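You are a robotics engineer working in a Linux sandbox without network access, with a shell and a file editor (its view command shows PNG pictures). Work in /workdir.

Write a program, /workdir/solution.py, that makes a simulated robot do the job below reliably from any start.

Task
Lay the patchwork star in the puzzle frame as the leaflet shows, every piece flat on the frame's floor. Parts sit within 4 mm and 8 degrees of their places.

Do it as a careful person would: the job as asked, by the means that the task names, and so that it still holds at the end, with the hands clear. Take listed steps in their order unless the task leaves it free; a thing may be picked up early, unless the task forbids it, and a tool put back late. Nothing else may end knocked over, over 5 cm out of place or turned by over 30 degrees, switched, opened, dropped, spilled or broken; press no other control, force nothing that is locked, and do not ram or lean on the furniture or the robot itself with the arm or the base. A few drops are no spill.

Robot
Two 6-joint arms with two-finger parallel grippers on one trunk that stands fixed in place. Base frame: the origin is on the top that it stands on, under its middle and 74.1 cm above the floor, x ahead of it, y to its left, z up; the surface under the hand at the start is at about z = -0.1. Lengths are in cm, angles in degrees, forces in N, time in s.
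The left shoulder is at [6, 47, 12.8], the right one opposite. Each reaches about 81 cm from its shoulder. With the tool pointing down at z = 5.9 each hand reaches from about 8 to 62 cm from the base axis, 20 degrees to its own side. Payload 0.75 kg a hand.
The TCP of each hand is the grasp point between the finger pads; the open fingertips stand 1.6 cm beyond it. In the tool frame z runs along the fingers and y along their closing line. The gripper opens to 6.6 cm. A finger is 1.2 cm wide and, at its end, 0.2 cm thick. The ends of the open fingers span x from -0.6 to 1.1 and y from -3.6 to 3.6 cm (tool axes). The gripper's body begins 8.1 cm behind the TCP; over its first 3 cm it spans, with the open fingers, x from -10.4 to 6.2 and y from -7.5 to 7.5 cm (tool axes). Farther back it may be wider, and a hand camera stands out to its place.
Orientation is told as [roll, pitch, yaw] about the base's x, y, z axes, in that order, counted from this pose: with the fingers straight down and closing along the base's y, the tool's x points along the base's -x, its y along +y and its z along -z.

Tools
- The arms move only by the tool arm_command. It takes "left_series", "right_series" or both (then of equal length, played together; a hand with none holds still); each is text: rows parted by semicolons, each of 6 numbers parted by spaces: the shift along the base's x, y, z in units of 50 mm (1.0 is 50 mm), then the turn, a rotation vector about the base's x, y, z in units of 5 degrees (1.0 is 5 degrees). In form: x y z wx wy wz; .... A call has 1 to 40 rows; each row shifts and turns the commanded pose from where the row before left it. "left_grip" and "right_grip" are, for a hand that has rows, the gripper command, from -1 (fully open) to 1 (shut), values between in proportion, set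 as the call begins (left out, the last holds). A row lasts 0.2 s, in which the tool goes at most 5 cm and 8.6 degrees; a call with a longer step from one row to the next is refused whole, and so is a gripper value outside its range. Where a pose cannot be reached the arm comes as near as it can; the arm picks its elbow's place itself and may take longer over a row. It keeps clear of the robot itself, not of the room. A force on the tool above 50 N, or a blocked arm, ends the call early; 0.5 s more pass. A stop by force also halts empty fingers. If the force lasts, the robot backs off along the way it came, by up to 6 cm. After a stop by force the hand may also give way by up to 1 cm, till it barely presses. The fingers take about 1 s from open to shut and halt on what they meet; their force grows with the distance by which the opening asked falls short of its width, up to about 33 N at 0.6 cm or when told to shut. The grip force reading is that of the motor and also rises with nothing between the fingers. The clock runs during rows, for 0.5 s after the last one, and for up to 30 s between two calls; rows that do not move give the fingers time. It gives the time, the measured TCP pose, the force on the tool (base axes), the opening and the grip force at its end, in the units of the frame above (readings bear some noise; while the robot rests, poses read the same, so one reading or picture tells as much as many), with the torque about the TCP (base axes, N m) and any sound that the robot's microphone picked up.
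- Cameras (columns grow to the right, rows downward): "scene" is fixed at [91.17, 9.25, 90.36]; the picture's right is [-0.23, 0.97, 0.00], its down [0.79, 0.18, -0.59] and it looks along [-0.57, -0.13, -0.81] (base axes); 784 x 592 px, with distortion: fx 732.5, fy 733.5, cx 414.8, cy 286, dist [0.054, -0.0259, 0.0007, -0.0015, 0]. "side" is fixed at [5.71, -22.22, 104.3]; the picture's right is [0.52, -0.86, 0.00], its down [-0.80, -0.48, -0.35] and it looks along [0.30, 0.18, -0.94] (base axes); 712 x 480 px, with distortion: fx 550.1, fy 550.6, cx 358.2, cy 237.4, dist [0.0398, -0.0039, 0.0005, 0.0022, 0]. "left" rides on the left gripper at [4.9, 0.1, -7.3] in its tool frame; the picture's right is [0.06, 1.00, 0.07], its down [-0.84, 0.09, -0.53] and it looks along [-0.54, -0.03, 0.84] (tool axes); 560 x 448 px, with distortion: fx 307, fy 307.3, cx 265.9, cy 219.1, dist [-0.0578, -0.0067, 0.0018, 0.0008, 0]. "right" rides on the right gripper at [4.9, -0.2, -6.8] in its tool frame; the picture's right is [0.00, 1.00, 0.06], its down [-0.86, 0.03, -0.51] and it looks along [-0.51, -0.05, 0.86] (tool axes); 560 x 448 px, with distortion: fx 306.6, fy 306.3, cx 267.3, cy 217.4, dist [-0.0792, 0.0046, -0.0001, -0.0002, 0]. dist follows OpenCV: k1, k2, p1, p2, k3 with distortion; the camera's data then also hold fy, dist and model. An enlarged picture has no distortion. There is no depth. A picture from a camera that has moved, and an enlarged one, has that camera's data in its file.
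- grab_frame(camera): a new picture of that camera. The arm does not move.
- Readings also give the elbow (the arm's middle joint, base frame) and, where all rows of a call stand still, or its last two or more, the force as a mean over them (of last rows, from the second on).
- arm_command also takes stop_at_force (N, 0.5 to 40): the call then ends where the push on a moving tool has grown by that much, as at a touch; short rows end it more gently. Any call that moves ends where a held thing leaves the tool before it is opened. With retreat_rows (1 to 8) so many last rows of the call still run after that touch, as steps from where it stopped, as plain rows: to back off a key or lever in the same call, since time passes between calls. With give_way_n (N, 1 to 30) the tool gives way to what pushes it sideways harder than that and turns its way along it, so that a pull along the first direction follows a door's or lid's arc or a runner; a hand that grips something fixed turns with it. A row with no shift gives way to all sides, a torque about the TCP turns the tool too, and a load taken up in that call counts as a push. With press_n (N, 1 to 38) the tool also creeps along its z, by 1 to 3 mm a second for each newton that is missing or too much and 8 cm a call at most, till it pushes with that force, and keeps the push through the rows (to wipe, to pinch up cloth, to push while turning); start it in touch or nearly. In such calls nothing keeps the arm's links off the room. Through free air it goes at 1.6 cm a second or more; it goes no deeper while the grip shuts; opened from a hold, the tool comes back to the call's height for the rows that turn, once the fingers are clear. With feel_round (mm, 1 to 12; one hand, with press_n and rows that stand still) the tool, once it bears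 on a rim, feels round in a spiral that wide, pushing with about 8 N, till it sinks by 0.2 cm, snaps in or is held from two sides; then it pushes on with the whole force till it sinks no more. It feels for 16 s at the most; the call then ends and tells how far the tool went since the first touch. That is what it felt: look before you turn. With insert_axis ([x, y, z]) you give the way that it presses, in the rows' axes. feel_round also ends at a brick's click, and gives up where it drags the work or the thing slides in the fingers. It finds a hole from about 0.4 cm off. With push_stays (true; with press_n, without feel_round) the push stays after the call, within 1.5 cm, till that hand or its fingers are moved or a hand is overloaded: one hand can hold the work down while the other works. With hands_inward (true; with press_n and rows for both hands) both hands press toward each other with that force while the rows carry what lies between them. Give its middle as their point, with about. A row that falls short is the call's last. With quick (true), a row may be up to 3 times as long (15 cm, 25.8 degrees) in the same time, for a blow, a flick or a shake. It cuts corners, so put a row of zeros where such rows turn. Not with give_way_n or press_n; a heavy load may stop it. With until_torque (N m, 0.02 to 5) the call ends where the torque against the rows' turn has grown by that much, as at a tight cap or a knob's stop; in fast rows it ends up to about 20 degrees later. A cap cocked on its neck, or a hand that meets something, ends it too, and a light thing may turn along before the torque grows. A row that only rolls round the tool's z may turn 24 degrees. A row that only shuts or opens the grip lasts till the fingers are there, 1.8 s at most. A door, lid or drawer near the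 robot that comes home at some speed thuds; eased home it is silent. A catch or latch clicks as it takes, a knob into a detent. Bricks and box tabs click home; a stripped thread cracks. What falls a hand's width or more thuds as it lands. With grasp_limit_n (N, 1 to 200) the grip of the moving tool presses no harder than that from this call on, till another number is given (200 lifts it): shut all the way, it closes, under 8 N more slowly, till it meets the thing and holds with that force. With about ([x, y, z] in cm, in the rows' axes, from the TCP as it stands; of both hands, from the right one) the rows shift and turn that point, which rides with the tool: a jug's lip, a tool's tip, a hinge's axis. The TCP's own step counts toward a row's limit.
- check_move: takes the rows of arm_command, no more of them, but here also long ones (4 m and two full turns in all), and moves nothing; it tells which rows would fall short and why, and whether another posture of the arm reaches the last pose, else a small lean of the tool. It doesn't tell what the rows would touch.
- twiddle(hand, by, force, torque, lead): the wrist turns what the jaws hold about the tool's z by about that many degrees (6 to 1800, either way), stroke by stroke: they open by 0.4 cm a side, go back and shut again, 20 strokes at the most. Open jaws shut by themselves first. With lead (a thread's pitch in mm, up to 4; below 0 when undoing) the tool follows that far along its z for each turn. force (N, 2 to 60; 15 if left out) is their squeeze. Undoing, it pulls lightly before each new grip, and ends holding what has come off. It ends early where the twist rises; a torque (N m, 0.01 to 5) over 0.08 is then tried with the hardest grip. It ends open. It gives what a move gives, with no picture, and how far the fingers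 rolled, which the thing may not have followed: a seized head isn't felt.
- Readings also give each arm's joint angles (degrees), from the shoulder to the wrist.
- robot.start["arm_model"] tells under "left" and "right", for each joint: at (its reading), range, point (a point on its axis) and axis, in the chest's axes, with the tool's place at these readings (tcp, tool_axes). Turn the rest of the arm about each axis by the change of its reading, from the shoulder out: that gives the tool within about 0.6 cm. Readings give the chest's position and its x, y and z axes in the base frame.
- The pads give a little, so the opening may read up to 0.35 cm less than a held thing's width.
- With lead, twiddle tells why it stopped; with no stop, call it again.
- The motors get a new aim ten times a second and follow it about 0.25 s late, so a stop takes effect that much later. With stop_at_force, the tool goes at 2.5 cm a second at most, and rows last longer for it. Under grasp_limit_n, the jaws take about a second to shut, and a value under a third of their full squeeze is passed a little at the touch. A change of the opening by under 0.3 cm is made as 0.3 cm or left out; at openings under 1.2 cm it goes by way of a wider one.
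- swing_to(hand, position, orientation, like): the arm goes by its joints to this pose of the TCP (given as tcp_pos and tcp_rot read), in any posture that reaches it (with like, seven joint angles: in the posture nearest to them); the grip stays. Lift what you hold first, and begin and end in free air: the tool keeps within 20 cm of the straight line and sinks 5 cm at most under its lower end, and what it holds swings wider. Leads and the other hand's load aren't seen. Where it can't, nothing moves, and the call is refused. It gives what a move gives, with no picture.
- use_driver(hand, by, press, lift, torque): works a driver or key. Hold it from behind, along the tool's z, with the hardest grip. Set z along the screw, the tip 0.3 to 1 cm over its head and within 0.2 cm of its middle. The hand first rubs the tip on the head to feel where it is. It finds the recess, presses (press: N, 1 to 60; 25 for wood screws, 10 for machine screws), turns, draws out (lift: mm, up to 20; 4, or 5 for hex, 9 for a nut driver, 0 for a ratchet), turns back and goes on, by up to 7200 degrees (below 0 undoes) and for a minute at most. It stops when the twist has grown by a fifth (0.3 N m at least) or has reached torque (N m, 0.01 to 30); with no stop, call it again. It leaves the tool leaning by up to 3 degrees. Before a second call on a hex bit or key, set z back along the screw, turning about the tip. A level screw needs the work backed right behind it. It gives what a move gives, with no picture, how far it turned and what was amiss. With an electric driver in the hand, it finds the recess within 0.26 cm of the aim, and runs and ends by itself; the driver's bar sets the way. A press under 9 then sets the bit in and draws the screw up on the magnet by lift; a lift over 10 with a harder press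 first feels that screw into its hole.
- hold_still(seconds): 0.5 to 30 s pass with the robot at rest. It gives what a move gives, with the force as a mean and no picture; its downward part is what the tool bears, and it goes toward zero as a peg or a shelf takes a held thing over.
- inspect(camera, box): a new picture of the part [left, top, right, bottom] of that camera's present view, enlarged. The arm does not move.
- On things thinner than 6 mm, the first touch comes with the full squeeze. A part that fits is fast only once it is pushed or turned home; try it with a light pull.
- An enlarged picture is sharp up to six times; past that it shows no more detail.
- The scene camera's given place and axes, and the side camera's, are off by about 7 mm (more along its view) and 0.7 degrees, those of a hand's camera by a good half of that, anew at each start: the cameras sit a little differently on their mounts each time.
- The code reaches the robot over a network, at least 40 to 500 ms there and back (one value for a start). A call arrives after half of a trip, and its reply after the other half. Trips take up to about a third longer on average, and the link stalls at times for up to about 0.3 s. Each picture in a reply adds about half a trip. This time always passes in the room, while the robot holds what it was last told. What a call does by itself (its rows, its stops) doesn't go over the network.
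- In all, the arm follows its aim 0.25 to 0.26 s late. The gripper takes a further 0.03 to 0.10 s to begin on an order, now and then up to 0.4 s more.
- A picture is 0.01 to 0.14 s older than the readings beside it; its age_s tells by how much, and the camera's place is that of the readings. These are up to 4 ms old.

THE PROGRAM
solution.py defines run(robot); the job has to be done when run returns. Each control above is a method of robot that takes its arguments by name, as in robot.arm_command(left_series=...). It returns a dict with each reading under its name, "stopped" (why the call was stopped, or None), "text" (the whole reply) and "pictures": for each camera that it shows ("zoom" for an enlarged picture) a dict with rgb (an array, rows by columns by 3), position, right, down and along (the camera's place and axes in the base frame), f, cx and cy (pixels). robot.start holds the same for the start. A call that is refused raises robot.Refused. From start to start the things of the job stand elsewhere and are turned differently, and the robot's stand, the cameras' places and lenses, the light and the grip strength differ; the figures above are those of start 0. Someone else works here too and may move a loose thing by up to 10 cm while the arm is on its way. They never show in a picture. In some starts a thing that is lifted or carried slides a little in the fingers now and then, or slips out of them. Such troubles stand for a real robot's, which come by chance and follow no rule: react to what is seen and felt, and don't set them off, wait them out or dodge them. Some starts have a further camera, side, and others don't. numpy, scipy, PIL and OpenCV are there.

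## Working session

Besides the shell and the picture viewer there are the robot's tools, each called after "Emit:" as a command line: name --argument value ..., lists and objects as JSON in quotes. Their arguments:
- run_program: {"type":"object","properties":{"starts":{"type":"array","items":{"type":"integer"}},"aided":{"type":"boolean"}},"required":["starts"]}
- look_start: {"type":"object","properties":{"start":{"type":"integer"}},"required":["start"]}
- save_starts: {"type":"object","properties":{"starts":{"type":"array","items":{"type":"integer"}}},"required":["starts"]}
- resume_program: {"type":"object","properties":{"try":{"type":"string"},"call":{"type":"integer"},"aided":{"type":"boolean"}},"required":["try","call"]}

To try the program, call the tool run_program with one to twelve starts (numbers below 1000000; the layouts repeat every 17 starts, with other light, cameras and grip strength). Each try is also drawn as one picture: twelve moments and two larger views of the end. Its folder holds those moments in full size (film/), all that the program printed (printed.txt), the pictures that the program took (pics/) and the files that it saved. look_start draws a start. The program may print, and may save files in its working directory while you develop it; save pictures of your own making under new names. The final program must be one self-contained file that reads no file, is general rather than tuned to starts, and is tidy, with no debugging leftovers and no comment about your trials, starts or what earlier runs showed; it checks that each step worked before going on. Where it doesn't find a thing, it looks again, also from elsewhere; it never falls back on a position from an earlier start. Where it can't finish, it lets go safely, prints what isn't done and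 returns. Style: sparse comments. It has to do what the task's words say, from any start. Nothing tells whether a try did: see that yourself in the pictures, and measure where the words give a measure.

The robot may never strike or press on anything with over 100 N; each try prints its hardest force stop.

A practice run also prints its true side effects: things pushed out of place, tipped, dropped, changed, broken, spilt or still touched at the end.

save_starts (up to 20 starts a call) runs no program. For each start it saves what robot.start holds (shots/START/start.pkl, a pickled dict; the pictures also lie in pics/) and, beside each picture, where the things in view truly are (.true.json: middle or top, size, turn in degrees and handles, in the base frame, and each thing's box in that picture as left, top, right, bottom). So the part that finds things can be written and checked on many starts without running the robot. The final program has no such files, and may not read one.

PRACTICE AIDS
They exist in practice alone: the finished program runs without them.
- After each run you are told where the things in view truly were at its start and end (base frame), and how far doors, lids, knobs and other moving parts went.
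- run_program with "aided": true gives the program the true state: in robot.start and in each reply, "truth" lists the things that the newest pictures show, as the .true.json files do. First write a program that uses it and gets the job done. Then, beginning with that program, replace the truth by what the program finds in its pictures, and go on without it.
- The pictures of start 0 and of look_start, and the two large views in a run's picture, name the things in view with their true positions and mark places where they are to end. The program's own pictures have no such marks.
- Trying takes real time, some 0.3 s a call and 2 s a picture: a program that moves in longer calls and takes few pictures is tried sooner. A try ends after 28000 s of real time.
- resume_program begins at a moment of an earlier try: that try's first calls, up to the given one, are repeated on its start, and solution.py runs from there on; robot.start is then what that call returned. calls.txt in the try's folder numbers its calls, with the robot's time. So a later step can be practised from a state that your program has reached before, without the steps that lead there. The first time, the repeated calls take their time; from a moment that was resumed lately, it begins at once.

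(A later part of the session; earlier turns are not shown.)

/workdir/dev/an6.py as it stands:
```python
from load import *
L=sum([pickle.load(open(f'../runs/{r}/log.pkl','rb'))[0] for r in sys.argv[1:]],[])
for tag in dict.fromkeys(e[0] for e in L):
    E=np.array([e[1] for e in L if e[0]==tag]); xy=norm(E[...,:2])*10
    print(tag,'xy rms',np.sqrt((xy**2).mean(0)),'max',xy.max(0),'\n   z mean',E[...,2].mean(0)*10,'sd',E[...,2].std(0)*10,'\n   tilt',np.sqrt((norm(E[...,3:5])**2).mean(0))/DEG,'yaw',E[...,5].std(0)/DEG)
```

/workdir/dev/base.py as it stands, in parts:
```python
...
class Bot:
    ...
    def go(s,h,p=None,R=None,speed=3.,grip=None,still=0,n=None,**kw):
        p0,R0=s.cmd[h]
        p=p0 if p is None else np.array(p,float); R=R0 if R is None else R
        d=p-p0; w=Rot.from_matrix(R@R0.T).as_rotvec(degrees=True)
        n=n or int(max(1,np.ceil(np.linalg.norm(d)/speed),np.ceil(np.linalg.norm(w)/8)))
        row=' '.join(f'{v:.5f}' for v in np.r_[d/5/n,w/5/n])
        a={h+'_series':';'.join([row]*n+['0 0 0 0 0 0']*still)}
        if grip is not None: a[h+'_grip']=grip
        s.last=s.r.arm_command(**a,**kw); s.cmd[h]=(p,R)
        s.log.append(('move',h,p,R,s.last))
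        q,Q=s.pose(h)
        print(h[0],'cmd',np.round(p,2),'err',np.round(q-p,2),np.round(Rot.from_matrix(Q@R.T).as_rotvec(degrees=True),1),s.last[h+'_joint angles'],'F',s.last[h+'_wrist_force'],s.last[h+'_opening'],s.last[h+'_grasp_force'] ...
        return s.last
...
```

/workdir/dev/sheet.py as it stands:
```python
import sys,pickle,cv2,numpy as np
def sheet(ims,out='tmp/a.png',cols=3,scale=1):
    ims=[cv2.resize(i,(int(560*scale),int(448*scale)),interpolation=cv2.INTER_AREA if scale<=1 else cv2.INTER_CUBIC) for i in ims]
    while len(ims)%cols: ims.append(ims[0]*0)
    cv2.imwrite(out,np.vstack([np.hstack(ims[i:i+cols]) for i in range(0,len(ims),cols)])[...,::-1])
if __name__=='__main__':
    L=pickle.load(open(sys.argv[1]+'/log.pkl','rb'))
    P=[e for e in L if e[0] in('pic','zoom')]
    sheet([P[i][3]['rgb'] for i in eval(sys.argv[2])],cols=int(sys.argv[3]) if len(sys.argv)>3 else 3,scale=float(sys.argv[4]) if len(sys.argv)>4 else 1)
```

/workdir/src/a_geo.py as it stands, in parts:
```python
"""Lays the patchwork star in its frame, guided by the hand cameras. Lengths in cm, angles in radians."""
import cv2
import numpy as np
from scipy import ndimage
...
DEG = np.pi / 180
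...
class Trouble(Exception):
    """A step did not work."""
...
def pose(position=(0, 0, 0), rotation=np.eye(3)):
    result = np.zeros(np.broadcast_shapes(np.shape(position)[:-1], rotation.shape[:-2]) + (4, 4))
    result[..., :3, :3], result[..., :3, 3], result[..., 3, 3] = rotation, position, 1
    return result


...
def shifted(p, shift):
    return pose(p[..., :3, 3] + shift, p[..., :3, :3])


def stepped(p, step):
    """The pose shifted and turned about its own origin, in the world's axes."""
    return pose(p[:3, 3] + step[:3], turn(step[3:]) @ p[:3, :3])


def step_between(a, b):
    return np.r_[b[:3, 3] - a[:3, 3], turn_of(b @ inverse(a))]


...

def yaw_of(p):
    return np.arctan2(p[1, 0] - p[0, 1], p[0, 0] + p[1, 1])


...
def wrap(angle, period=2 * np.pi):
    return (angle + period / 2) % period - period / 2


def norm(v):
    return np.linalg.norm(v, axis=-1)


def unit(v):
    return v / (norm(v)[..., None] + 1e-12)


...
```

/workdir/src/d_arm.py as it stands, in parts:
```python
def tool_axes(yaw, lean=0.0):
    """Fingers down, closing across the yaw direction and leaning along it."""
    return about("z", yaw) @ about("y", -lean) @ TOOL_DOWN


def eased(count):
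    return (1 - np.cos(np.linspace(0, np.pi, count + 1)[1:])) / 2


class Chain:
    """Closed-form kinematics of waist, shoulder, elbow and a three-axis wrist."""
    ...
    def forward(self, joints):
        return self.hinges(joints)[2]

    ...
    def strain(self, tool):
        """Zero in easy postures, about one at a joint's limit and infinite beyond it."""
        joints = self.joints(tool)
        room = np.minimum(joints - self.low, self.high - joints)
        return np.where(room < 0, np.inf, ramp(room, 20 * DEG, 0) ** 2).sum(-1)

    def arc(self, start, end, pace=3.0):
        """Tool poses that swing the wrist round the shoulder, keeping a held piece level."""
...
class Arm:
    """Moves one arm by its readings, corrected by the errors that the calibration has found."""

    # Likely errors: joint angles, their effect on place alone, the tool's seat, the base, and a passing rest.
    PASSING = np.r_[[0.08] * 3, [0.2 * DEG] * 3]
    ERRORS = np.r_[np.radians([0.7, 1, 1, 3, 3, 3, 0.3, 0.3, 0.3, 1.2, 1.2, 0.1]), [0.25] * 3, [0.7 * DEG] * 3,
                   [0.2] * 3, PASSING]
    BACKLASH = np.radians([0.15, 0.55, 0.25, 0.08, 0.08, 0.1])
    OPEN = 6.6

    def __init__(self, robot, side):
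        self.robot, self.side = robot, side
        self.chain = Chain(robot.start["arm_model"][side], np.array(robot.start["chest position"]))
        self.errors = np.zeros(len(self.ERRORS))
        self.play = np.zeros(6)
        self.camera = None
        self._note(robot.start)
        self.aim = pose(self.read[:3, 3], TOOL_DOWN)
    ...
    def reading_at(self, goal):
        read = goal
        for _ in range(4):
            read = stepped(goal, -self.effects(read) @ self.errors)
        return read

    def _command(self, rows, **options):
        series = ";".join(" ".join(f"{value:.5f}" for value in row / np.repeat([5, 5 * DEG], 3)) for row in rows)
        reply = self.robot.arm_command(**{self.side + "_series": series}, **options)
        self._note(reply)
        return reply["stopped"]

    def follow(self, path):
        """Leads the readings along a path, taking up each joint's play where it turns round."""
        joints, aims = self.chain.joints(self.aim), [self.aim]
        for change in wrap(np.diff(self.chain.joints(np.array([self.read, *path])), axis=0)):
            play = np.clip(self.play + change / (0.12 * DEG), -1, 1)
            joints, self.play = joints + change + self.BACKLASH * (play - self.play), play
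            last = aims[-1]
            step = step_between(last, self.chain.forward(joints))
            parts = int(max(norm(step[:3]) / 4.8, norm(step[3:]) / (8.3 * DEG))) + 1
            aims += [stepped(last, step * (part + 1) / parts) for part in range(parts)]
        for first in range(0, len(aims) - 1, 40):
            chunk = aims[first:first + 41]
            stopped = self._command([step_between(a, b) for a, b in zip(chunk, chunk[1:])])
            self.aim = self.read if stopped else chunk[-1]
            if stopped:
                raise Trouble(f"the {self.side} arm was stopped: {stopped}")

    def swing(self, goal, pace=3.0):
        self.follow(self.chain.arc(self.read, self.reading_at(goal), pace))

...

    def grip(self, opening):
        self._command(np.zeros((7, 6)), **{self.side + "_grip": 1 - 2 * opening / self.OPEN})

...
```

View /workdir/tmp/a.png

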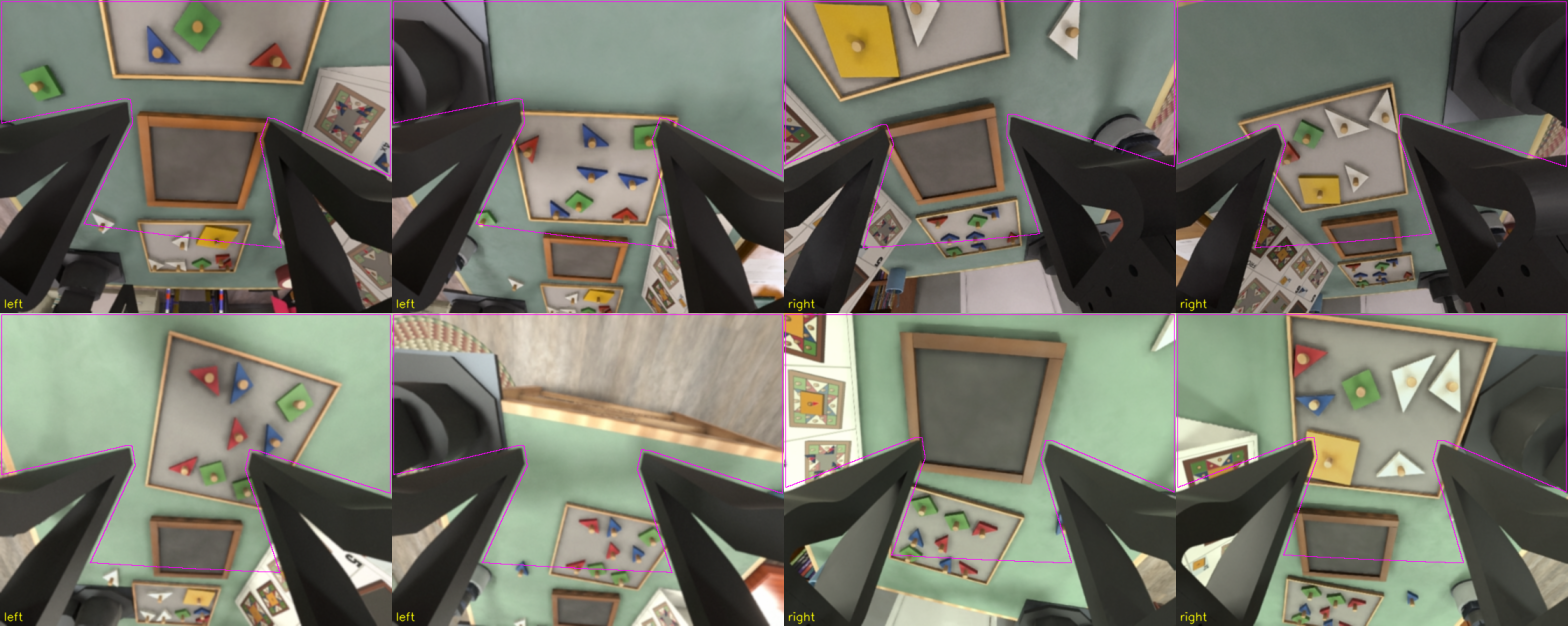

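```bash
cd /workdir/dev && python - <<'EOF'
from load import *
L=pickle.load(open('../runs/010_start4/log.pkl','rb')); q0=L[0][1]
J=np.array([np.array(e[5]['right_joint angles'])[Chain.JOINTS] for e in L]); Q=np.array([e[2] for e in L])/DEG
print((J-Q).mean(0),(J-Q).std(0))
for j in(0,2,4):
    print('ramp',j)
    S=[e for e in L if e[0]==('ramp',j)]
    for e in S[:26]:
        print('%.2f'%((e[1][j]-q0[j])/DEG),np.array(e[5]['right_joint angles'])[Chain.JOINTS],(e[4][:3,3]-e[3][:3,3]),e[5]['right_wrist_force'],e[5]['t'])
EOF
```

```text
[-0.02 -0.01  0.02  0.02 -0.   -0.04] [0.03 0.04 0.07 0.04 0.07 0.05]
ramp 0
0.12 [54.1 34.3 66.9  0.4 59.8 -1.4] [-0.14 -0.21  0.44] [-0.3, -0.1, 1.9] 7.8
0.24 [54.1 34.3 67.   0.5 59.7 -1.8] [-0.05 -0.24  0.45] [0.3, 0.8, -0.1] 8.6
0.36 [54.1 34.3 67.   0.5 59.7 -1.8] [ 0.05 -0.31  0.45] [0.4, 0.5, 0.8] 9.5
0.48 [54.1 34.3 67.   0.5 59.6 -1.8] [ 0.12 -0.33  0.46] [0.0, 0.9, 1.6] 10.3
0.60 [54.2 34.4 67.   0.5 59.6 -1.8] [ 0.19 -0.37  0.4 ] [0.3, -0.1, 1.2] 11.2
0.72 [54.4 34.4 67.4  0.5 59.3 -1.8] [ 0.06 -0.43  0.16] [1.2, 1.1, 0.9] 12.1
0.84 [54.4 34.4 67.5  0.5 59.2 -1.8] [ 0.14 -0.5   0.12] [1.8, 1.1, 1.4] 12.9
0.96 [54.6 34.4 67.5  0.5 59.2 -1.8] [ 0.08 -0.45  0.13] [0.2, -0.3, 0.1] 13.8
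1.08 [54.7 34.4 67.5  0.5 59.2 -1.8] [ 0.13 -0.49  0.11] [-0.2, -1.7, 0.4] 14.7
1.20 [54.8 34.4 67.5  0.5 59.5 -1.8] [ 0.08 -0.56  0.09] [-0.9, -2.4, 0.8] 15.6
1.32 [54.9 34.4 67.5  0.5 59.6 -1.8] [ 0.03 -0.59  0.07] [-1.8, -2.9, -0.4] 16.4
1.44 [55.  34.4 67.5  0.5 59.6 -1.8] [ 0.04 -0.6   0.08] [0.7, -1.5, 0.5] 17.3
1.56 [55.2 34.4 67.5  0.5 59.6 -1.8] [ 0.04 -0.58  0.07] [-0.3, -0.6, 0.1] 18.2
1.44 [55.2 34.4 67.5  0.5 59.6 -1.8] [-0.06 -0.51  0.07] [0.1, -0.3, -0.1] 19.0
1.32 [55.2 34.4 67.5  0.5 59.5 -1.8] [-0.14 -0.41  0.09] [-1.1, -0.6, 1.9] 19.9
1.20 [55.2 34.4 67.5  0.6 59.5 -2. ] [-0.25 -0.33  0.09] [-1.5, -2.1, 0.6] 20.8
1.08 [55.2 34.4 67.5  0.6 59.2 -1.9] [-0.3  -0.19  0.13] [0.4, 2.2, 0.0] 21.6
0.96 [55.2 34.4 67.5  0.6 59.2 -1.8] [-0.4  -0.12  0.13] [1.0, 1.2, 0.4] 22.5
0.84 [55.  34.4 67.5  0.6 59.3 -1.8] [-0.38 -0.17  0.09] [-0.1, -0.7, 0.7] 23.4
0.72 [54.7 34.4 67.5  0.6 59.4 -1.8] [-0.28 -0.27  0.07] [0.0, 0.2, 1.1] 24.2
0.60 [54.6 34.4 67.5  0.6 59.5 -1.9] [-0.32 -0.28  0.08] [-1.5, -2.2, 0.9] 25.1
0.48 [54.6 34.4 67.5  0.6 59.5 -1.9] [-0.41 -0.22  0.08] [-1.2, -1.8, -0.2] 25.9
0.36 [54.5 34.4 67.5  0.6 59.4 -1.9] [-0.37 -0.18  0.09] [0.6, 1.1, 1.2] 26.8
0.24 [54.3 34.4 67.5  0.6 59.4 -1.9] [-0.31 -0.21  0.07] [-0.1, -0.7, 0.4] 27.7
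0.12 [54.2 34.4 67.5  0.6 59.4 -1.9] [-0.27 -0.25  0.09] [-0.8, 0.1, 1.3] 28.5
0.00 [54.1 34.4 67.5  0.6 59.8 -1.9] [-0.45 -0.3   0.05] [-2.0, -3.8, -0.1] 29.4
ramp 2
0.12 [53.8 34.5 67.4  0.4 59.5 -1.7] [-0.05 -0.38  0.09] [0.1, -0.9, -0.4] 79.4
0.24 [53.8 34.5 67.6  0.4 59.4 -1.7] [-0.01 -0.36  0.1 ] [1.6, 0.0, 0.2] 80.3
0.36 [53.8 34.5 67.7  0.4 59.4 -1.7] [-0.03 -0.35  0.14] [0.2, 0.1, 0.7] 81.1
0.48 [53.8 34.5 67.7  0.4 59.4 -1.7] [ 0.   -0.32  0.21] [0.9, 1.2, 1.9] 82.0
0.60 [53.8 34.5 67.9  0.4 59.2 -1.7] [ 0.02 -0.29  0.18] [1.6, 1.7, 1.9] 82.9
0.72 [53.8 34.5 68.3  0.4 59.  -1.7] [-0.01 -0.34  0.02] [1.3, 0.3, 0.2] 83.8
0.84 [53.8 34.5 68.3  0.4 59.2 -1.7] [-0.03 -0.35  0.07] [0.3, 0.2, 0.8] 84.6
0.96 [53.8 34.5 68.3  0.4 59.2 -1.7] [-0.01 -0.31  0.12] [0.5, 0.9, 1.1] 85.5
1.08 [53.8 34.5 68.3  0.4 59.2 -1.7] [ 0.02 -0.28  0.2 ] [1.4, 1.6, 0.9] 86.3
1.20 [53.8 34.5 68.3  0.4 59.2 -1.7] [ 0.05 -0.24  0.27] [-0.6, 1.4, 1.5] 87.2
1.32 [53.8 34.7 68.3  0.4 59.7 -1.7] [ 0.01 -0.32  0.09] [-2.3, -2.8, -0.3] 88.1
1.44 [53.8 34.7 68.3  0.4 59.7 -1.7] [ 0.04 -0.29  0.16] [0.8, 0.6, 0.5] 88.9
1.56 [53.8 34.7 68.5  0.4 59.5 -1.7] [ 0.08 -0.22  0.18] [1.6, 0.8, 0.2] 89.8
1.44 [53.8 34.7 68.5  0.4 59.5 -1.7] [ 0.05 -0.27  0.11] [0.8, 1.0, 0.9] 90.7
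1.32 [53.9 34.7 68.5  0.4 59.5 -1.6] [-0.06 -0.25  0.04] [0.9, 0.4, -0.1] 91.6
1.20 [53.9 34.7 68.4  0.4 59.9 -1.6] [-0.19 -0.42 -0.09] [-1.6, -1.8, -0.6] 92.5
1.08 [53.9 34.7 68.4  0.4 59.3 -1.6] [-0.1  -0.35 -0.1 ] [0.2, 1.6, 1.1] 93.3
0.96 [53.9 34.7 68.4  0.4 59.3 -1.6] [-0.13 -0.39 -0.18] [1.1, 0.0, 0.6] 94.2
0.84 [53.9 34.7 68.4  0.4 59.5 -1.6] [-0.19 -0.48 -0.27] [-1.6, -1.6, -0.5] 95.1
0.72 [53.9 34.7 68.3  0.4 59.8 -1.6] [-0.24 -0.54 -0.34] [-1.2, -2.7, -0.2] 96.0
0.60 [53.9 34.7 68.   0.4 59.9 -1.6] [-0.21 -0.5  -0.2 ] [-2.4, -4.7, -1.5] 96.8
0.48 [53.9 34.7 68.   0.4 59.8 -1.6] [-0.23 -0.52 -0.26] [-1.0, -2.5, 0.6] 97.7
0.36 [53.9 34.7 68.   0.4 59.8 -1.6] [-0.26 -0.55 -0.33] [-2.6, -3.6, -0.8] 98.5
0.24 [53.9 34.7 67.5  0.4 60.  -1.6] [-0.2  -0.44 -0.15] [-0.7, -1.8, 0.3] 99.4
0.12 [53.9 34.7 67.5  0.4 59.8 -1.6] [-0.21 -0.47 -0.21] [-0.5, -1.8, -0.3] 100.2
0.00 [53.9 34.7 67.5  0.4 59.7 -1.6] [-0.22 -0.48 -0.28] [-0.7, -2.5, -0.4] 101.1
ramp 4
0.12 [53.9 34.7 67.3  0.6 59.7 -1.6] [-0.15 -0.31 -0.12] [1.1, 0.4, 0.0] 150.7
0.24 [53.9 34.7 67.3  0.6 59.7 -1.6] [-0.12 -0.28 -0.1 ] [0.3, -0.3, 0.5] 151.6
0.36 [53.9 34.7 67.3  0.6 59.7 -1.7] [-0.14 -0.25 -0.11] [1.7, 1.6, 0.6] 152.5
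0.48 [53.9 34.7 67.4  0.6 60.3 -1.7] [-0.23 -0.42 -0.18] [-1.0, -1.5, 0.1] 153.3
0.60 [53.9 34.7 67.4  0.6 60.3 -1.7] [-0.2  -0.39 -0.18] [-1.6, -1.9, 0.1] 154.2
0.72 [53.9 34.7 67.4  0.6 60.3 -1.7] [-0.18 -0.36 -0.17] [-1.3, -1.5, -1.4] 155.1
0.84 [53.9 34.7 67.4  0.6 60.3 -1.7] [-0.16 -0.34 -0.15] [-0.5, -0.1, 0.4] 155.9
0.96 [53.9 34.7 67.4  0.6 60.2 -1.7] [-0.12 -0.29 -0.13] [1.8, 1.8, -0.4] 156.8
1.08 [53.9 34.7 67.4  0.6 61.  -1.7] [-0.25 -0.43 -0.19] [-1.2, -1.8, -0.1] 157.7
1.20 [53.9 34.7 67.4  0.6 61.  -1.7] [-0.23 -0.4  -0.18] [-0.5, -1.3, 0.2] 158.6
1.32 [53.9 34.7 67.4  0.6 61.  -1.7] [-0.2  -0.37 -0.17] [-1.1, -1.6, -0.4] 159.4
1.44 [53.9 34.7 67.4  0.6 61.  -1.7] [-0.18 -0.34 -0.15] [-1.3, -1.1, 0.6] 160.3
1.56 [53.9 34.7 67.4  0.6 61.  -1.7] [-0.18 -0.33 -0.15] [-1.8, -1.6, -0.4] 161.2
1.44 [53.9 34.7 67.4  0.6 61.  -1.7] [-0.2  -0.36 -0.16] [-0.8, -1.3, 0.2] 162.1
1.32 [53.9 34.7 67.4  0.6 61.  -1.7] [-0.22 -0.39 -0.18] [-1.6, -2.6, -0.3] 162.9
1.20 [53.9 34.7 67.3  0.6 61.3 -1.7] [-0.29 -0.48 -0.18] [-2.1, -2.9, -1.7] 163.8
1.08 [53.9 34.7 67.3  0.6 61.2 -1.7] [-0.29 -0.49 -0.18] [-2.0, -1.9, -0.3] 164.7
0.96 [53.9 34.7 67.3  0.6 61.2 -1.7] [-0.31 -0.53 -0.2 ] [-1.5, -2.0, -0.7] 165.5
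0.84 [53.9 34.7 67.3  0.6 60.4 -1.7] [-0.18 -0.32 -0.11] [0.5, 1.9, 1.0] 166.4
0.72 [53.9 34.7 67.3  0.6 60.4 -1.7] [-0.2  -0.35 -0.13] [-0.1, 0.5, 0.7] 167.2
0.60 [53.9 34.7 67.3  0.6 60.4 -1.7] [-0.22 -0.37 -0.13] [-1.8, -2.2, -0.8] 168.1
0.48 [53.9 34.7 67.3  0.6 60.4 -1.7] [-0.25 -0.4  -0.14] [-2.2, -2.4, -0.4] 169.0
0.36 [53.9 34.7 67.3  0.6 60.  -1.7] [-0.19 -0.35 -0.16] [0.8, 0.2, 0.0] 169.9
0.24 [53.9 34.7 67.3  0.6 60.  -1.7] [-0.21 -0.39 -0.17] [-0.9, -2.8, -0.5] 170.7
0.12 [53.9 34.7 67.3  0.6 60.  -1.7] [-0.24 -0.42 -0.19] [-2.7, -4.5, 0.2] 171.6
0.00 [53.9 34.7 67.3  0.6 59.6 -1.7] [-0.17 -0.35 -0.14] [0.3, 0.4, -0.2] 172.5
```

```bash
cd /workdir && cat > solution.py <<'EOF'
import sys,os; sys.path.insert(0,'/workdir/dev')
from load import *
def run(robot):
    A={h:Arm(robot,h) for h in('left','right')}; log=[]
    A['left'].swing(pose((32,45,24),tool_axes(0))); a=A['right']
    a.swing(pose([36,-5,10],tool_axes(55*DEG))); tot=np.zeros(6)
    def send(tag,step,still=4):
        nonlocal tot
        step=np.atleast_2d(step); tot=tot+step.sum(0)
        r=robot.arm_command(right_series=';'.join([' '.join('%.6f'%v for v in s/np.repeat([5,5*DEG],3)) for s in step]+['0 0 0 0 0 0']*still))
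        log.append((tag,tot,r))
    try:
        for i in range(15): send('zero',np.zeros(6))
        for i in range(20): send('tiny',np.eye(6)[0]*.002*(-1)**i)
        for ax,d in(('rad',[.574,.819,0]),('tan',[-.819,.574,0]),('z',[0,0,-1])):
            for rep in range(2):
                for s in [1]*25+[-1]*25: send(ax,np.r_[d,0,0,0]*.04*s*(2 if ax=='z' else 1))
    finally:
        pickle.dump(log,open('log.pkl','wb'))
EOF
cat > dev/an7.py <<'EOF'
from load import *
L=pickle.load(open(f'../runs/{sys.argv[1]}/log.pkl','rb'))
B=np.array([[.574,.819,0],[-.819,.574,0],[0,0,1]]).T
P=np.array([e[2]['right_tcp_pos'] for e in L])@B; C=np.array([e[1][:3] for e in L])@B; F=np.array([e[2]['right_wrist_force'] for e in L])@B
J=np.array([np.array(e[2]['right_joint angles'])[Chain.JOINTS] for e in L])
img=np.full((1000,1400,3),255,np.uint8); x=np.arange(len(L))*1380/len(L)+10
cols=[(255,0,0),(0,160,0),(0,0,255),(200,200,0),(200,0,200),(0,160,255)]
def pl(y,c,t=1): cv2.polylines(img,[np.c_[x,y].astype(np.int32)],False,c,t,cv2.LINE_AA)
for k in range(3): pl(150-(P-P[0])[:,k]*120,cols[k],2); pl(150-C[:,k]*120,cols[k]); pl(520-F[:,k]*15,cols[k])
for k in range(6): pl(800-(J-J[0])[:,k]*60,cols[k])
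cv2.imwrite('../tmp/a.png',img)
EOF
```

```text
(no output)
```

Emit:
run_program --starts '[4]' --aided true

```text
start 4: the program ran to its end; ended at 566 s after 337 calls; force stops 0; side effects: none; picture: runs/012_start4/film.png
truly, at the start (base frame, cm): puzzle frame middle [35.9, 0.0, 0.7], turned -86.0 degrees; large square middle [43.6, -23.1, 1.5], turned 81.0 degrees; red triangle middle [23.4, 34.7, 1.5], turned -57.0 degrees; red triangle middle [47.7, -34.6, 1.5], turned -76.0 degrees; red triangle middle [43.2, 19.3, 1.5], turned -131.0 degrees; red triangle middle [48.8, -37.2, 1.5], turned 110.0 degrees; blue triangle middle [28.5, 20.1, 1.5], turned 4.0 degrees; blue triangle middle [33.7, 39.2, 1.5], turned 11.0 degrees; blue triangle middle [34.0, 31.8, 1.5], turned 44.0 degrees; blue triangle middle [42.0, 31.3, 1.5], turned 41.0 degrees; large triangle middle [13.3, -21.1, 1.0], turned 144.0 degrees; large triangle middle [26.2, -40.3, 1.5], turned 144.0 degrees; large triangle middle [36.3, -25.9, 1.5], turned -43.0 degrees; large triangle middle [34.0, -40.2, 1.5], turned -170.0 degrees; small square middle [10.2, 12.9, 1.0], turned -70.0 degrees; small square middle [32.4, 22.8, 1.5], turned 59.0 degrees
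truly, at the end (base frame, cm): puzzle frame middle [35.9, 0.0, 0.7], turned -86.0 degrees; large square middle [43.6, -23.1, 1.5], turned 81.0 degrees; red triangle middle [23.4, 34.7, 1.5], turned -57.0 degrees; red triangle middle [47.7, -34.6, 1.5], turned -76.0 degrees; red triangle middle [43.2, 19.3, 1.5], turned -131.0 degrees; red triangle middle [48.8, -37.2, 1.5], turned 110.0 degrees; blue triangle middle [28.5, 20.1, 1.5], turned 4.0 degrees; blue triangle middle [33.7, 39.2, 1.5], turned 11.0 degrees; blue triangle middle [34.0, 31.8, 1.5], turned 44.0 degrees; blue triangle middle [42.0, 31.3, 1.5], turned 41.0 degrees; large triangle middle [13.3, -21.1, 1.0], turned 144.0 degrees; large triangle middle [26.2, -40.3, 1.5], turned 144.0 degrees; large triangle middle [36.3, -25.9, 1.5], turned -43.0 degrees; large triangle middle [34.0, -40.2, 1.5], turned -170.0 degrees; small square middle [10.2, 12.9, 1.0], turned -70.0 degrees; small square middle [32.4, 22.8, 1.5], turned 59.0 degrees
```

```bash
cd /workdir/dev && rm -f ../tmp/a.png && python an7.py 012_start4
```

```text
(no output)
```

View /workdir/tmp/a.png

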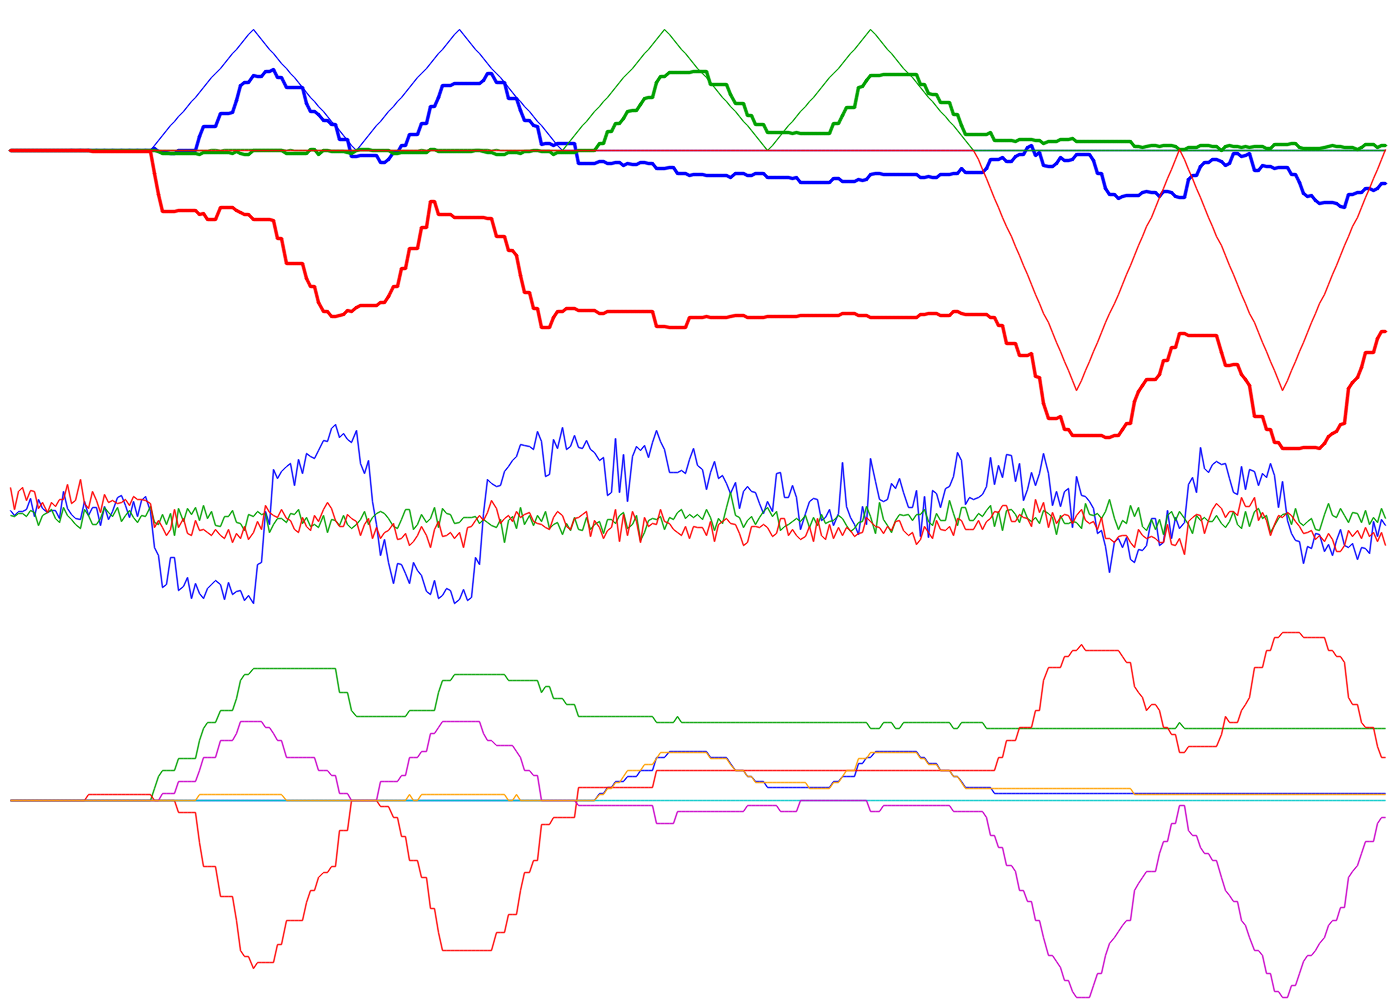

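```bash
cd /workdir && python - <<'EOF'
s=open('src/d_arm.py').read()
a=s.index('    def follow(self, path)'); b=s.index('    def grip(self')
s=s[:a]+'''    def follow(self, changes):
        """Turns the joints row by row, taking up the play of those that move and slackening the others."""
        joints, aims = self.chain.joints(self.aim), [self.aim]
        for change in changes:
            play = np.clip(self.play + change / (0.1 * DEG), -1, 1) * (change != 0)
            joints, self.play = joints + change + self.BACKLASH * (play - self.play), play
            last = aims[-1]
            step = step_between(last, self.chain.forward(joints))
            parts = int(max(norm(step[:3]) / 4.8, norm(step[3:]) / (8.3 * DEG))) + 1
            aims += [stepped(last, step * (part + 1) / parts) for part in range(parts)]
        for first in range(0, len(aims) - 1, 40):
            chunk = aims[first:first + 41]
            stopped = self._command([step_between(a, b) for a, b in zip(chunk, chunk[1:])])
            self.aim = self.read if stopped else chunk[-1]
            if stopped:
                raise Trouble(f"the {self.side} arm was stopped: {stopped}")

    def _trace(self, path):
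        self.follow(wrap(np.diff(self.chain.joints(np.array([self.read, *path])), axis=0)))

    def swing(self, goal, pace=3.0):
        self._trace(self.chain.arc(self.read, self.reading_at(goal), pace))

    def glide(self, goal, pace=0.6):
        step = step_between(self.read, self.reading_at(goal))
        count = int(np.pi / 2 * max(norm(step[:3]), 15 * norm(step[3:])) / pace) + 2
        self._trace([stepped(self.read, share * step) for share in eased(count)])

    def inch(self, goal, tolerance):
        """One step toward the goal with as few joints as will do, since each that moves may jerk."""
        miss = step_between(self.pose, goal) / tolerance
        effects = self.effects(self.read)[:, :6] * self.chain.signs / tolerance[:, None]
        options = []
        for used in list(product((0, 1), repeat=6))[1:]:
            part = effects * used
            change = np.linalg.solve(part.T @ part + np.eye(6) / (3 * DEG) ** 2, part.T @ miss)
            options.append((norm(miss - part @ change) ** 2 + ((part * self.JERK) ** 2).sum(), change))
        change = min(options, key=itemgetter(0))[1]
        count = int(np.abs(change).max() / (0.5 * DEG)) + 2
        self.follow([change / count] * count)

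    def settle(self, goal, tolerance, tries=12):
        for left in range(tries, -1, -1):
            miss = np.abs(step_between(self.pose, goal)) / tolerance
            if max(norm(miss[:2]), miss[2], norm(miss[3:5]), miss[5]) < 1:
                return True
            if left:
                self.inch(goal, tolerance)
        return False

'''+s[b:]
s=s.replace('''    OPEN = 6.6
''','''    JERK = np.radians([0.05, 0.12, 0.2, 0.15, 0.15, 0.15])
    OPEN = 6.6
''')
open('src/d_arm.py','w').write(s)
s=open('src/a_geo.py').read()
s=s.replace('import cv2\n','from itertools import product\nfrom operator import itemgetter\n\nimport cv2\n',1)
s=s.replace('''def yaw_of(p)''','''def within(across, height, tilt, yaw):
    return np.array([across, across, height, tilt * DEG, tilt * DEG, yaw * DEG])


def yaw_of(p)''')
open('src/a_geo.py','w').write(s)
EOF
cat > solution.py <<'EOF'
import sys,os; sys.path.insert(0,'/workdir/dev')
from load import *
def run(robot):
    A={h:Arm(robot,h) for h in('left','right')}; log=[]
    A['left'].swing(pose((32,45,24),tool_axes(0))); a=A['right']
    try:
        rng=np.random.default_rng(1); tol=within(.06,.15,.9,.5)
        def st(tag,g,n):
            E=[];Q=[(a.chain.joints(a.aim),a.chain.joints(a.read))]
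            for i in range(n):
                a.settle(g,tol,1); E.append(step_between(a.pose,g)); Q.append((a.chain.joints(a.aim),a.chain.joints(a.read)))
            log.append((tag,np.array(E),np.array(Q)))
        for i in range(14):
            while 1:
                g=pose((rng.uniform(22,45),rng.uniform(-20,5),13),tool_axes(rng.uniform(-1,3),rng.choice([0,0,.3])))
                if a.chain.strain(g)<1: break
            a.swing(g); st('hover',g,3); g=shifted(g,[0,0,-3]); a.glide(g); st('down3',g,12); g=shifted(g,[0,0,-.55]); st('rim',g,1);g=shifted(g,[0,0,-.55]); st('floor',g,6)
            g=shifted(g,unit(np.r_[rng.normal(size=2),0])*.6); st('slide',g,10); a.glide(shifted(g,[0,0,4]))
    finally:
        pickle.dump((log,0),open('log.pkl','wb'))
EOF
```

```text
(no output)
```

Emit:
run_program --starts '[4,5]' --aided true

```text
start 4: the program ran to its end; ended at 420 s after 275 calls; force stops 0; side effects: none; picture: runs/013_start4/film.png
truly, at the start (base frame, cm): puzzle frame middle [35.9, 0.0, 0.7], turned -86.0 degrees; large square middle [43.6, -23.1, 1.5], turned 81.0 degrees; red triangle middle [23.4, 34.7, 1.5], turned -57.0 degrees; red triangle middle [47.7, -34.6, 1.5], turned -76.0 degrees; red triangle middle [43.2, 19.3, 1.5], turned -131.0 degrees; red triangle middle [48.8, -37.2, 1.5], turned 110.0 degrees; blue triangle middle [28.5, 20.1, 1.5], turned 4.0 degrees; blue triangle middle [33.7, 39.2, 1.5], turned 11.0 degrees; blue triangle middle [34.0, 31.8, 1.5], turned 44.0 degrees; blue triangle middle [42.0, 31.3, 1.5], turned 41.0 degrees; large triangle middle [13.3, -21.1, 1.0], turned 144.0 degrees; large triangle middle [26.2, -40.3, 1.5], turned 144.0 degrees; large triangle middle [36.3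, -25.9, 1.5], turned -43.0 degrees; large triangle middle [34.0, -40.2, 1.5], turned -170.0 degrees; small square middle [10.2, 12.9, 1.0], turned -70.0 degrees; small square middle [32.4, 22.8, 1.5], turned 59.0 degrees
truly, at the end (base frame, cm): puzzle frame middle [35.9, 0.0, 0.7], turned -86.0 degrees; large square middle [43.6, -23.1, 1.5], turned 81.0 degrees; red triangle middle [23.4, 34.7, 1.5], turned -57.0 degrees; red triangle middle [47.7, -34.6, 1.5], turned -76.0 degrees; red triangle middle [43.2, 19.3, 1.5], turned -131.0 degrees; red triangle middle [48.8, -37.2, 1.5], turned 110.0 degrees; blue triangle middle [28.5, 20.1, 1.5], turned 4.0 degrees; blue triangle middle [33.7, 39.2, 1.5], turned 11.0 degrees; blue triangle middle [34.0, 31.8, 1.5], turned 44.0 degrees; blue triangle middle [42.0, 31.3, 1.5], turned 41.0 degrees; large triangle middle [13.3, -21.1, 1.0], turned 144.0 degrees; large triangle middle [26.2, -40.3, 1.5], turned 144.0 degrees; large triangle middle [36.3, -25.9, 1.5], turned -43.0 degrees; large triangle middle [34.0, -40.2, 1.5], turned -170.0 degrees; small square middle [10.2, 12.9, 1.0], turned -70.0 degrees; small square middle [32.4, 22.8, 1.5], turned 59.0 degrees

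start 5: the program ran to its end; ended at 469 s after 298 calls; force stops 0; side effects: none; picture: runs/013_start5/film.png
truly, at the start (base frame, cm): puzzle frame middle [35.2, -15.5, 0.9], turned -90.0 degrees; large square middle [38.5, -38.7, 1.7], turned 172.0 degrees; red triangle middle [34.1, 23.7, 1.7], turned -169.0 degrees; red triangle middle [39.7, 15.9, 1.7], turned 131.0 degrees; red triangle middle [31.4, 9.8, 1.7], turned 72.0 degrees; red triangle middle [41.1, -53.5, 1.7], turned 81.0 degrees; blue triangle middle [16.9, 5.0, 1.2], turned -35.0 degrees; blue triangle middle [38.8, 24.0, 1.7], turned 134.0 degrees; blue triangle middle [46.3, 15.2, 1.7], turned 144.0 degrees; blue triangle middle [40.6, -49.3, 1.7], turned -128.0 degrees; large triangle middle [13.0, -30.5, 1.2], turned -51.0 degrees; large triangle middle [19.8, -52.8, 1.7], turned 153.0 degrees; large triangle middle [25.8, -36.7, 1.7], turned 55.0 degrees; large triangle middle [25.6, -51.9, 1.7], turned 114.0 degrees; small square middle [44.6, 4.7, 1.7], turned 114.0 degrees; small square middle [37.5, 7.7, 1.7], turned 22.0 degrees
truly, at the end (base frame, cm): puzzle frame middle [35.2, -15.5, 0.9], turned -90.0 degrees; large square middle [38.5, -38.7, 1.7], turned 172.0 degrees; red triangle middle [34.1, 23.7, 1.7], turned -169.0 degrees; red triangle middle [39.7, 15.9, 1.7], turned 131.0 degrees; red triangle middle [31.4, 9.8, 1.7], turned 72.0 degrees; red triangle middle [41.1, -53.5, 1.7], turned 81.0 degrees; blue triangle middle [16.9, 5.0, 1.2], turned -35.0 degrees; blue triangle middle [38.8, 24.0, 1.7], turned 134.0 degrees; blue triangle middle [46.3, 15.2, 1.7], turned 144.0 degrees; blue triangle middle [40.6, -49.3, 1.7], turned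 -128.0 degrees; large triangle middle [13.0, -30.5, 1.2], turned -51.0 degrees; large triangle middle [19.8, -52.8, 1.7], turned 153.0 degrees; large triangle middle [25.8, -36.7, 1.7], turned 55.0 degrees; large triangle middle [25.6, -51.9, 1.7], turned 114.0 degrees; small square middle [44.6, 4.7, 1.7], turned 114.0 degrees; small square middle [37.5, 7.7, 1.7], turned 22.0 degrees
```

```bash
cd /workdir/dev && python an6.py 013_start4 013_start5
```

```text
hover xy rms [1.16 1.04 1.07] max [2.77 1.95 1.96] 
   z mean [-0.11 -0.26 -0.18] sd [1.71 0.91 0.9 ] 
   tilt [0.49 0.59 0.58] yaw [0.15 0.14 0.17]
down3 xy rms [1.07 0.69 0.61 0.67 0.57 0.59 0.6  0.51 0.45 0.5  0.46 0.42] max [2.68 1.21 1.06 1.59 1.4  1.67 2.07 1.32 0.93 1.47 1.08 0.9 ] 
   z mean [ 0.07  0.26  0.18  0.18  0.19  0.1   0.02  0.03  0.07 -0.04  0.05  0.06] sd [1.08 0.76 0.74 0.74 0.75 0.73 0.72 0.71 0.76 0.97 0.75 0.75] 
   tilt [0.3  0.27 0.28 0.27 0.3  0.32 0.31 0.29 0.29 0.28 0.28 0.27] yaw [0.17 0.15 0.14 0.19 0.14 0.13 0.15 0.14 0.14 0.14 0.14 0.14]
rim xy rms [0.97] max [2.57] 
   z mean [-1.14] sd [1.43] 
   tilt [0.5] yaw [0.14]
floor xy rms [0.93 1.01 0.78 1.   0.72 0.8 ] max [2.12 1.91 1.49 2.15 1.29 1.51] 
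   z mean [-0.5   0.28  0.24  0.03 -0.06 -0.1 ] sd [1.26 0.89 0.79 0.67 0.6  0.62] 
   tilt [0.98 1.15 1.04 0.92 0.98 0.92] yaw [0.1  0.16 0.14 0.11 0.13 0.15]
slide xy rms [1.59 1.13 0.9  1.05 0.84 0.75 0.65 0.67 0.67 0.4 ] max [3.01 2.13 1.88 1.9  2.42 2.36 1.64 2.38 2.71 0.61] 
   z mean [ 0.5   0.08  0.04  0.05 -0.19 -0.24 -0.15 -0.15 -0.06 -0.02] sd [1.69 1.21 0.98 1.06 0.78 0.78 0.79 0.8  0.7  0.77] 
   tilt [0.7  0.73 0.62 0.68 0.75 0.6  0.61 0.7  0.64 0.64] yaw [0.18 0.18 0.21 0.16 0.16 0.15 0.15 0.15 0.15 0.13]
```

```bash
cd /workdir/dev && rm -f ../tmp/a.png && python - <<'EOF'
from load import *
ims=[]
for s in (3,5,8):
    g,z=pickle.load(open(f'../runs/004_start{s}/leaf.pkl','rb'))
    ims+=[g['pictures']['right']['rgb'],z['pictures']['zoom']['rgb']]; print(ims[-1].shape)
sheet([i[::-1,::-1].copy() for i in ims],'../tmp/a.png',cols=2,scale=1.1)
EOF
```

```text
(445, 560, 3)
(445, 560, 3)
(445, 560, 3)
```

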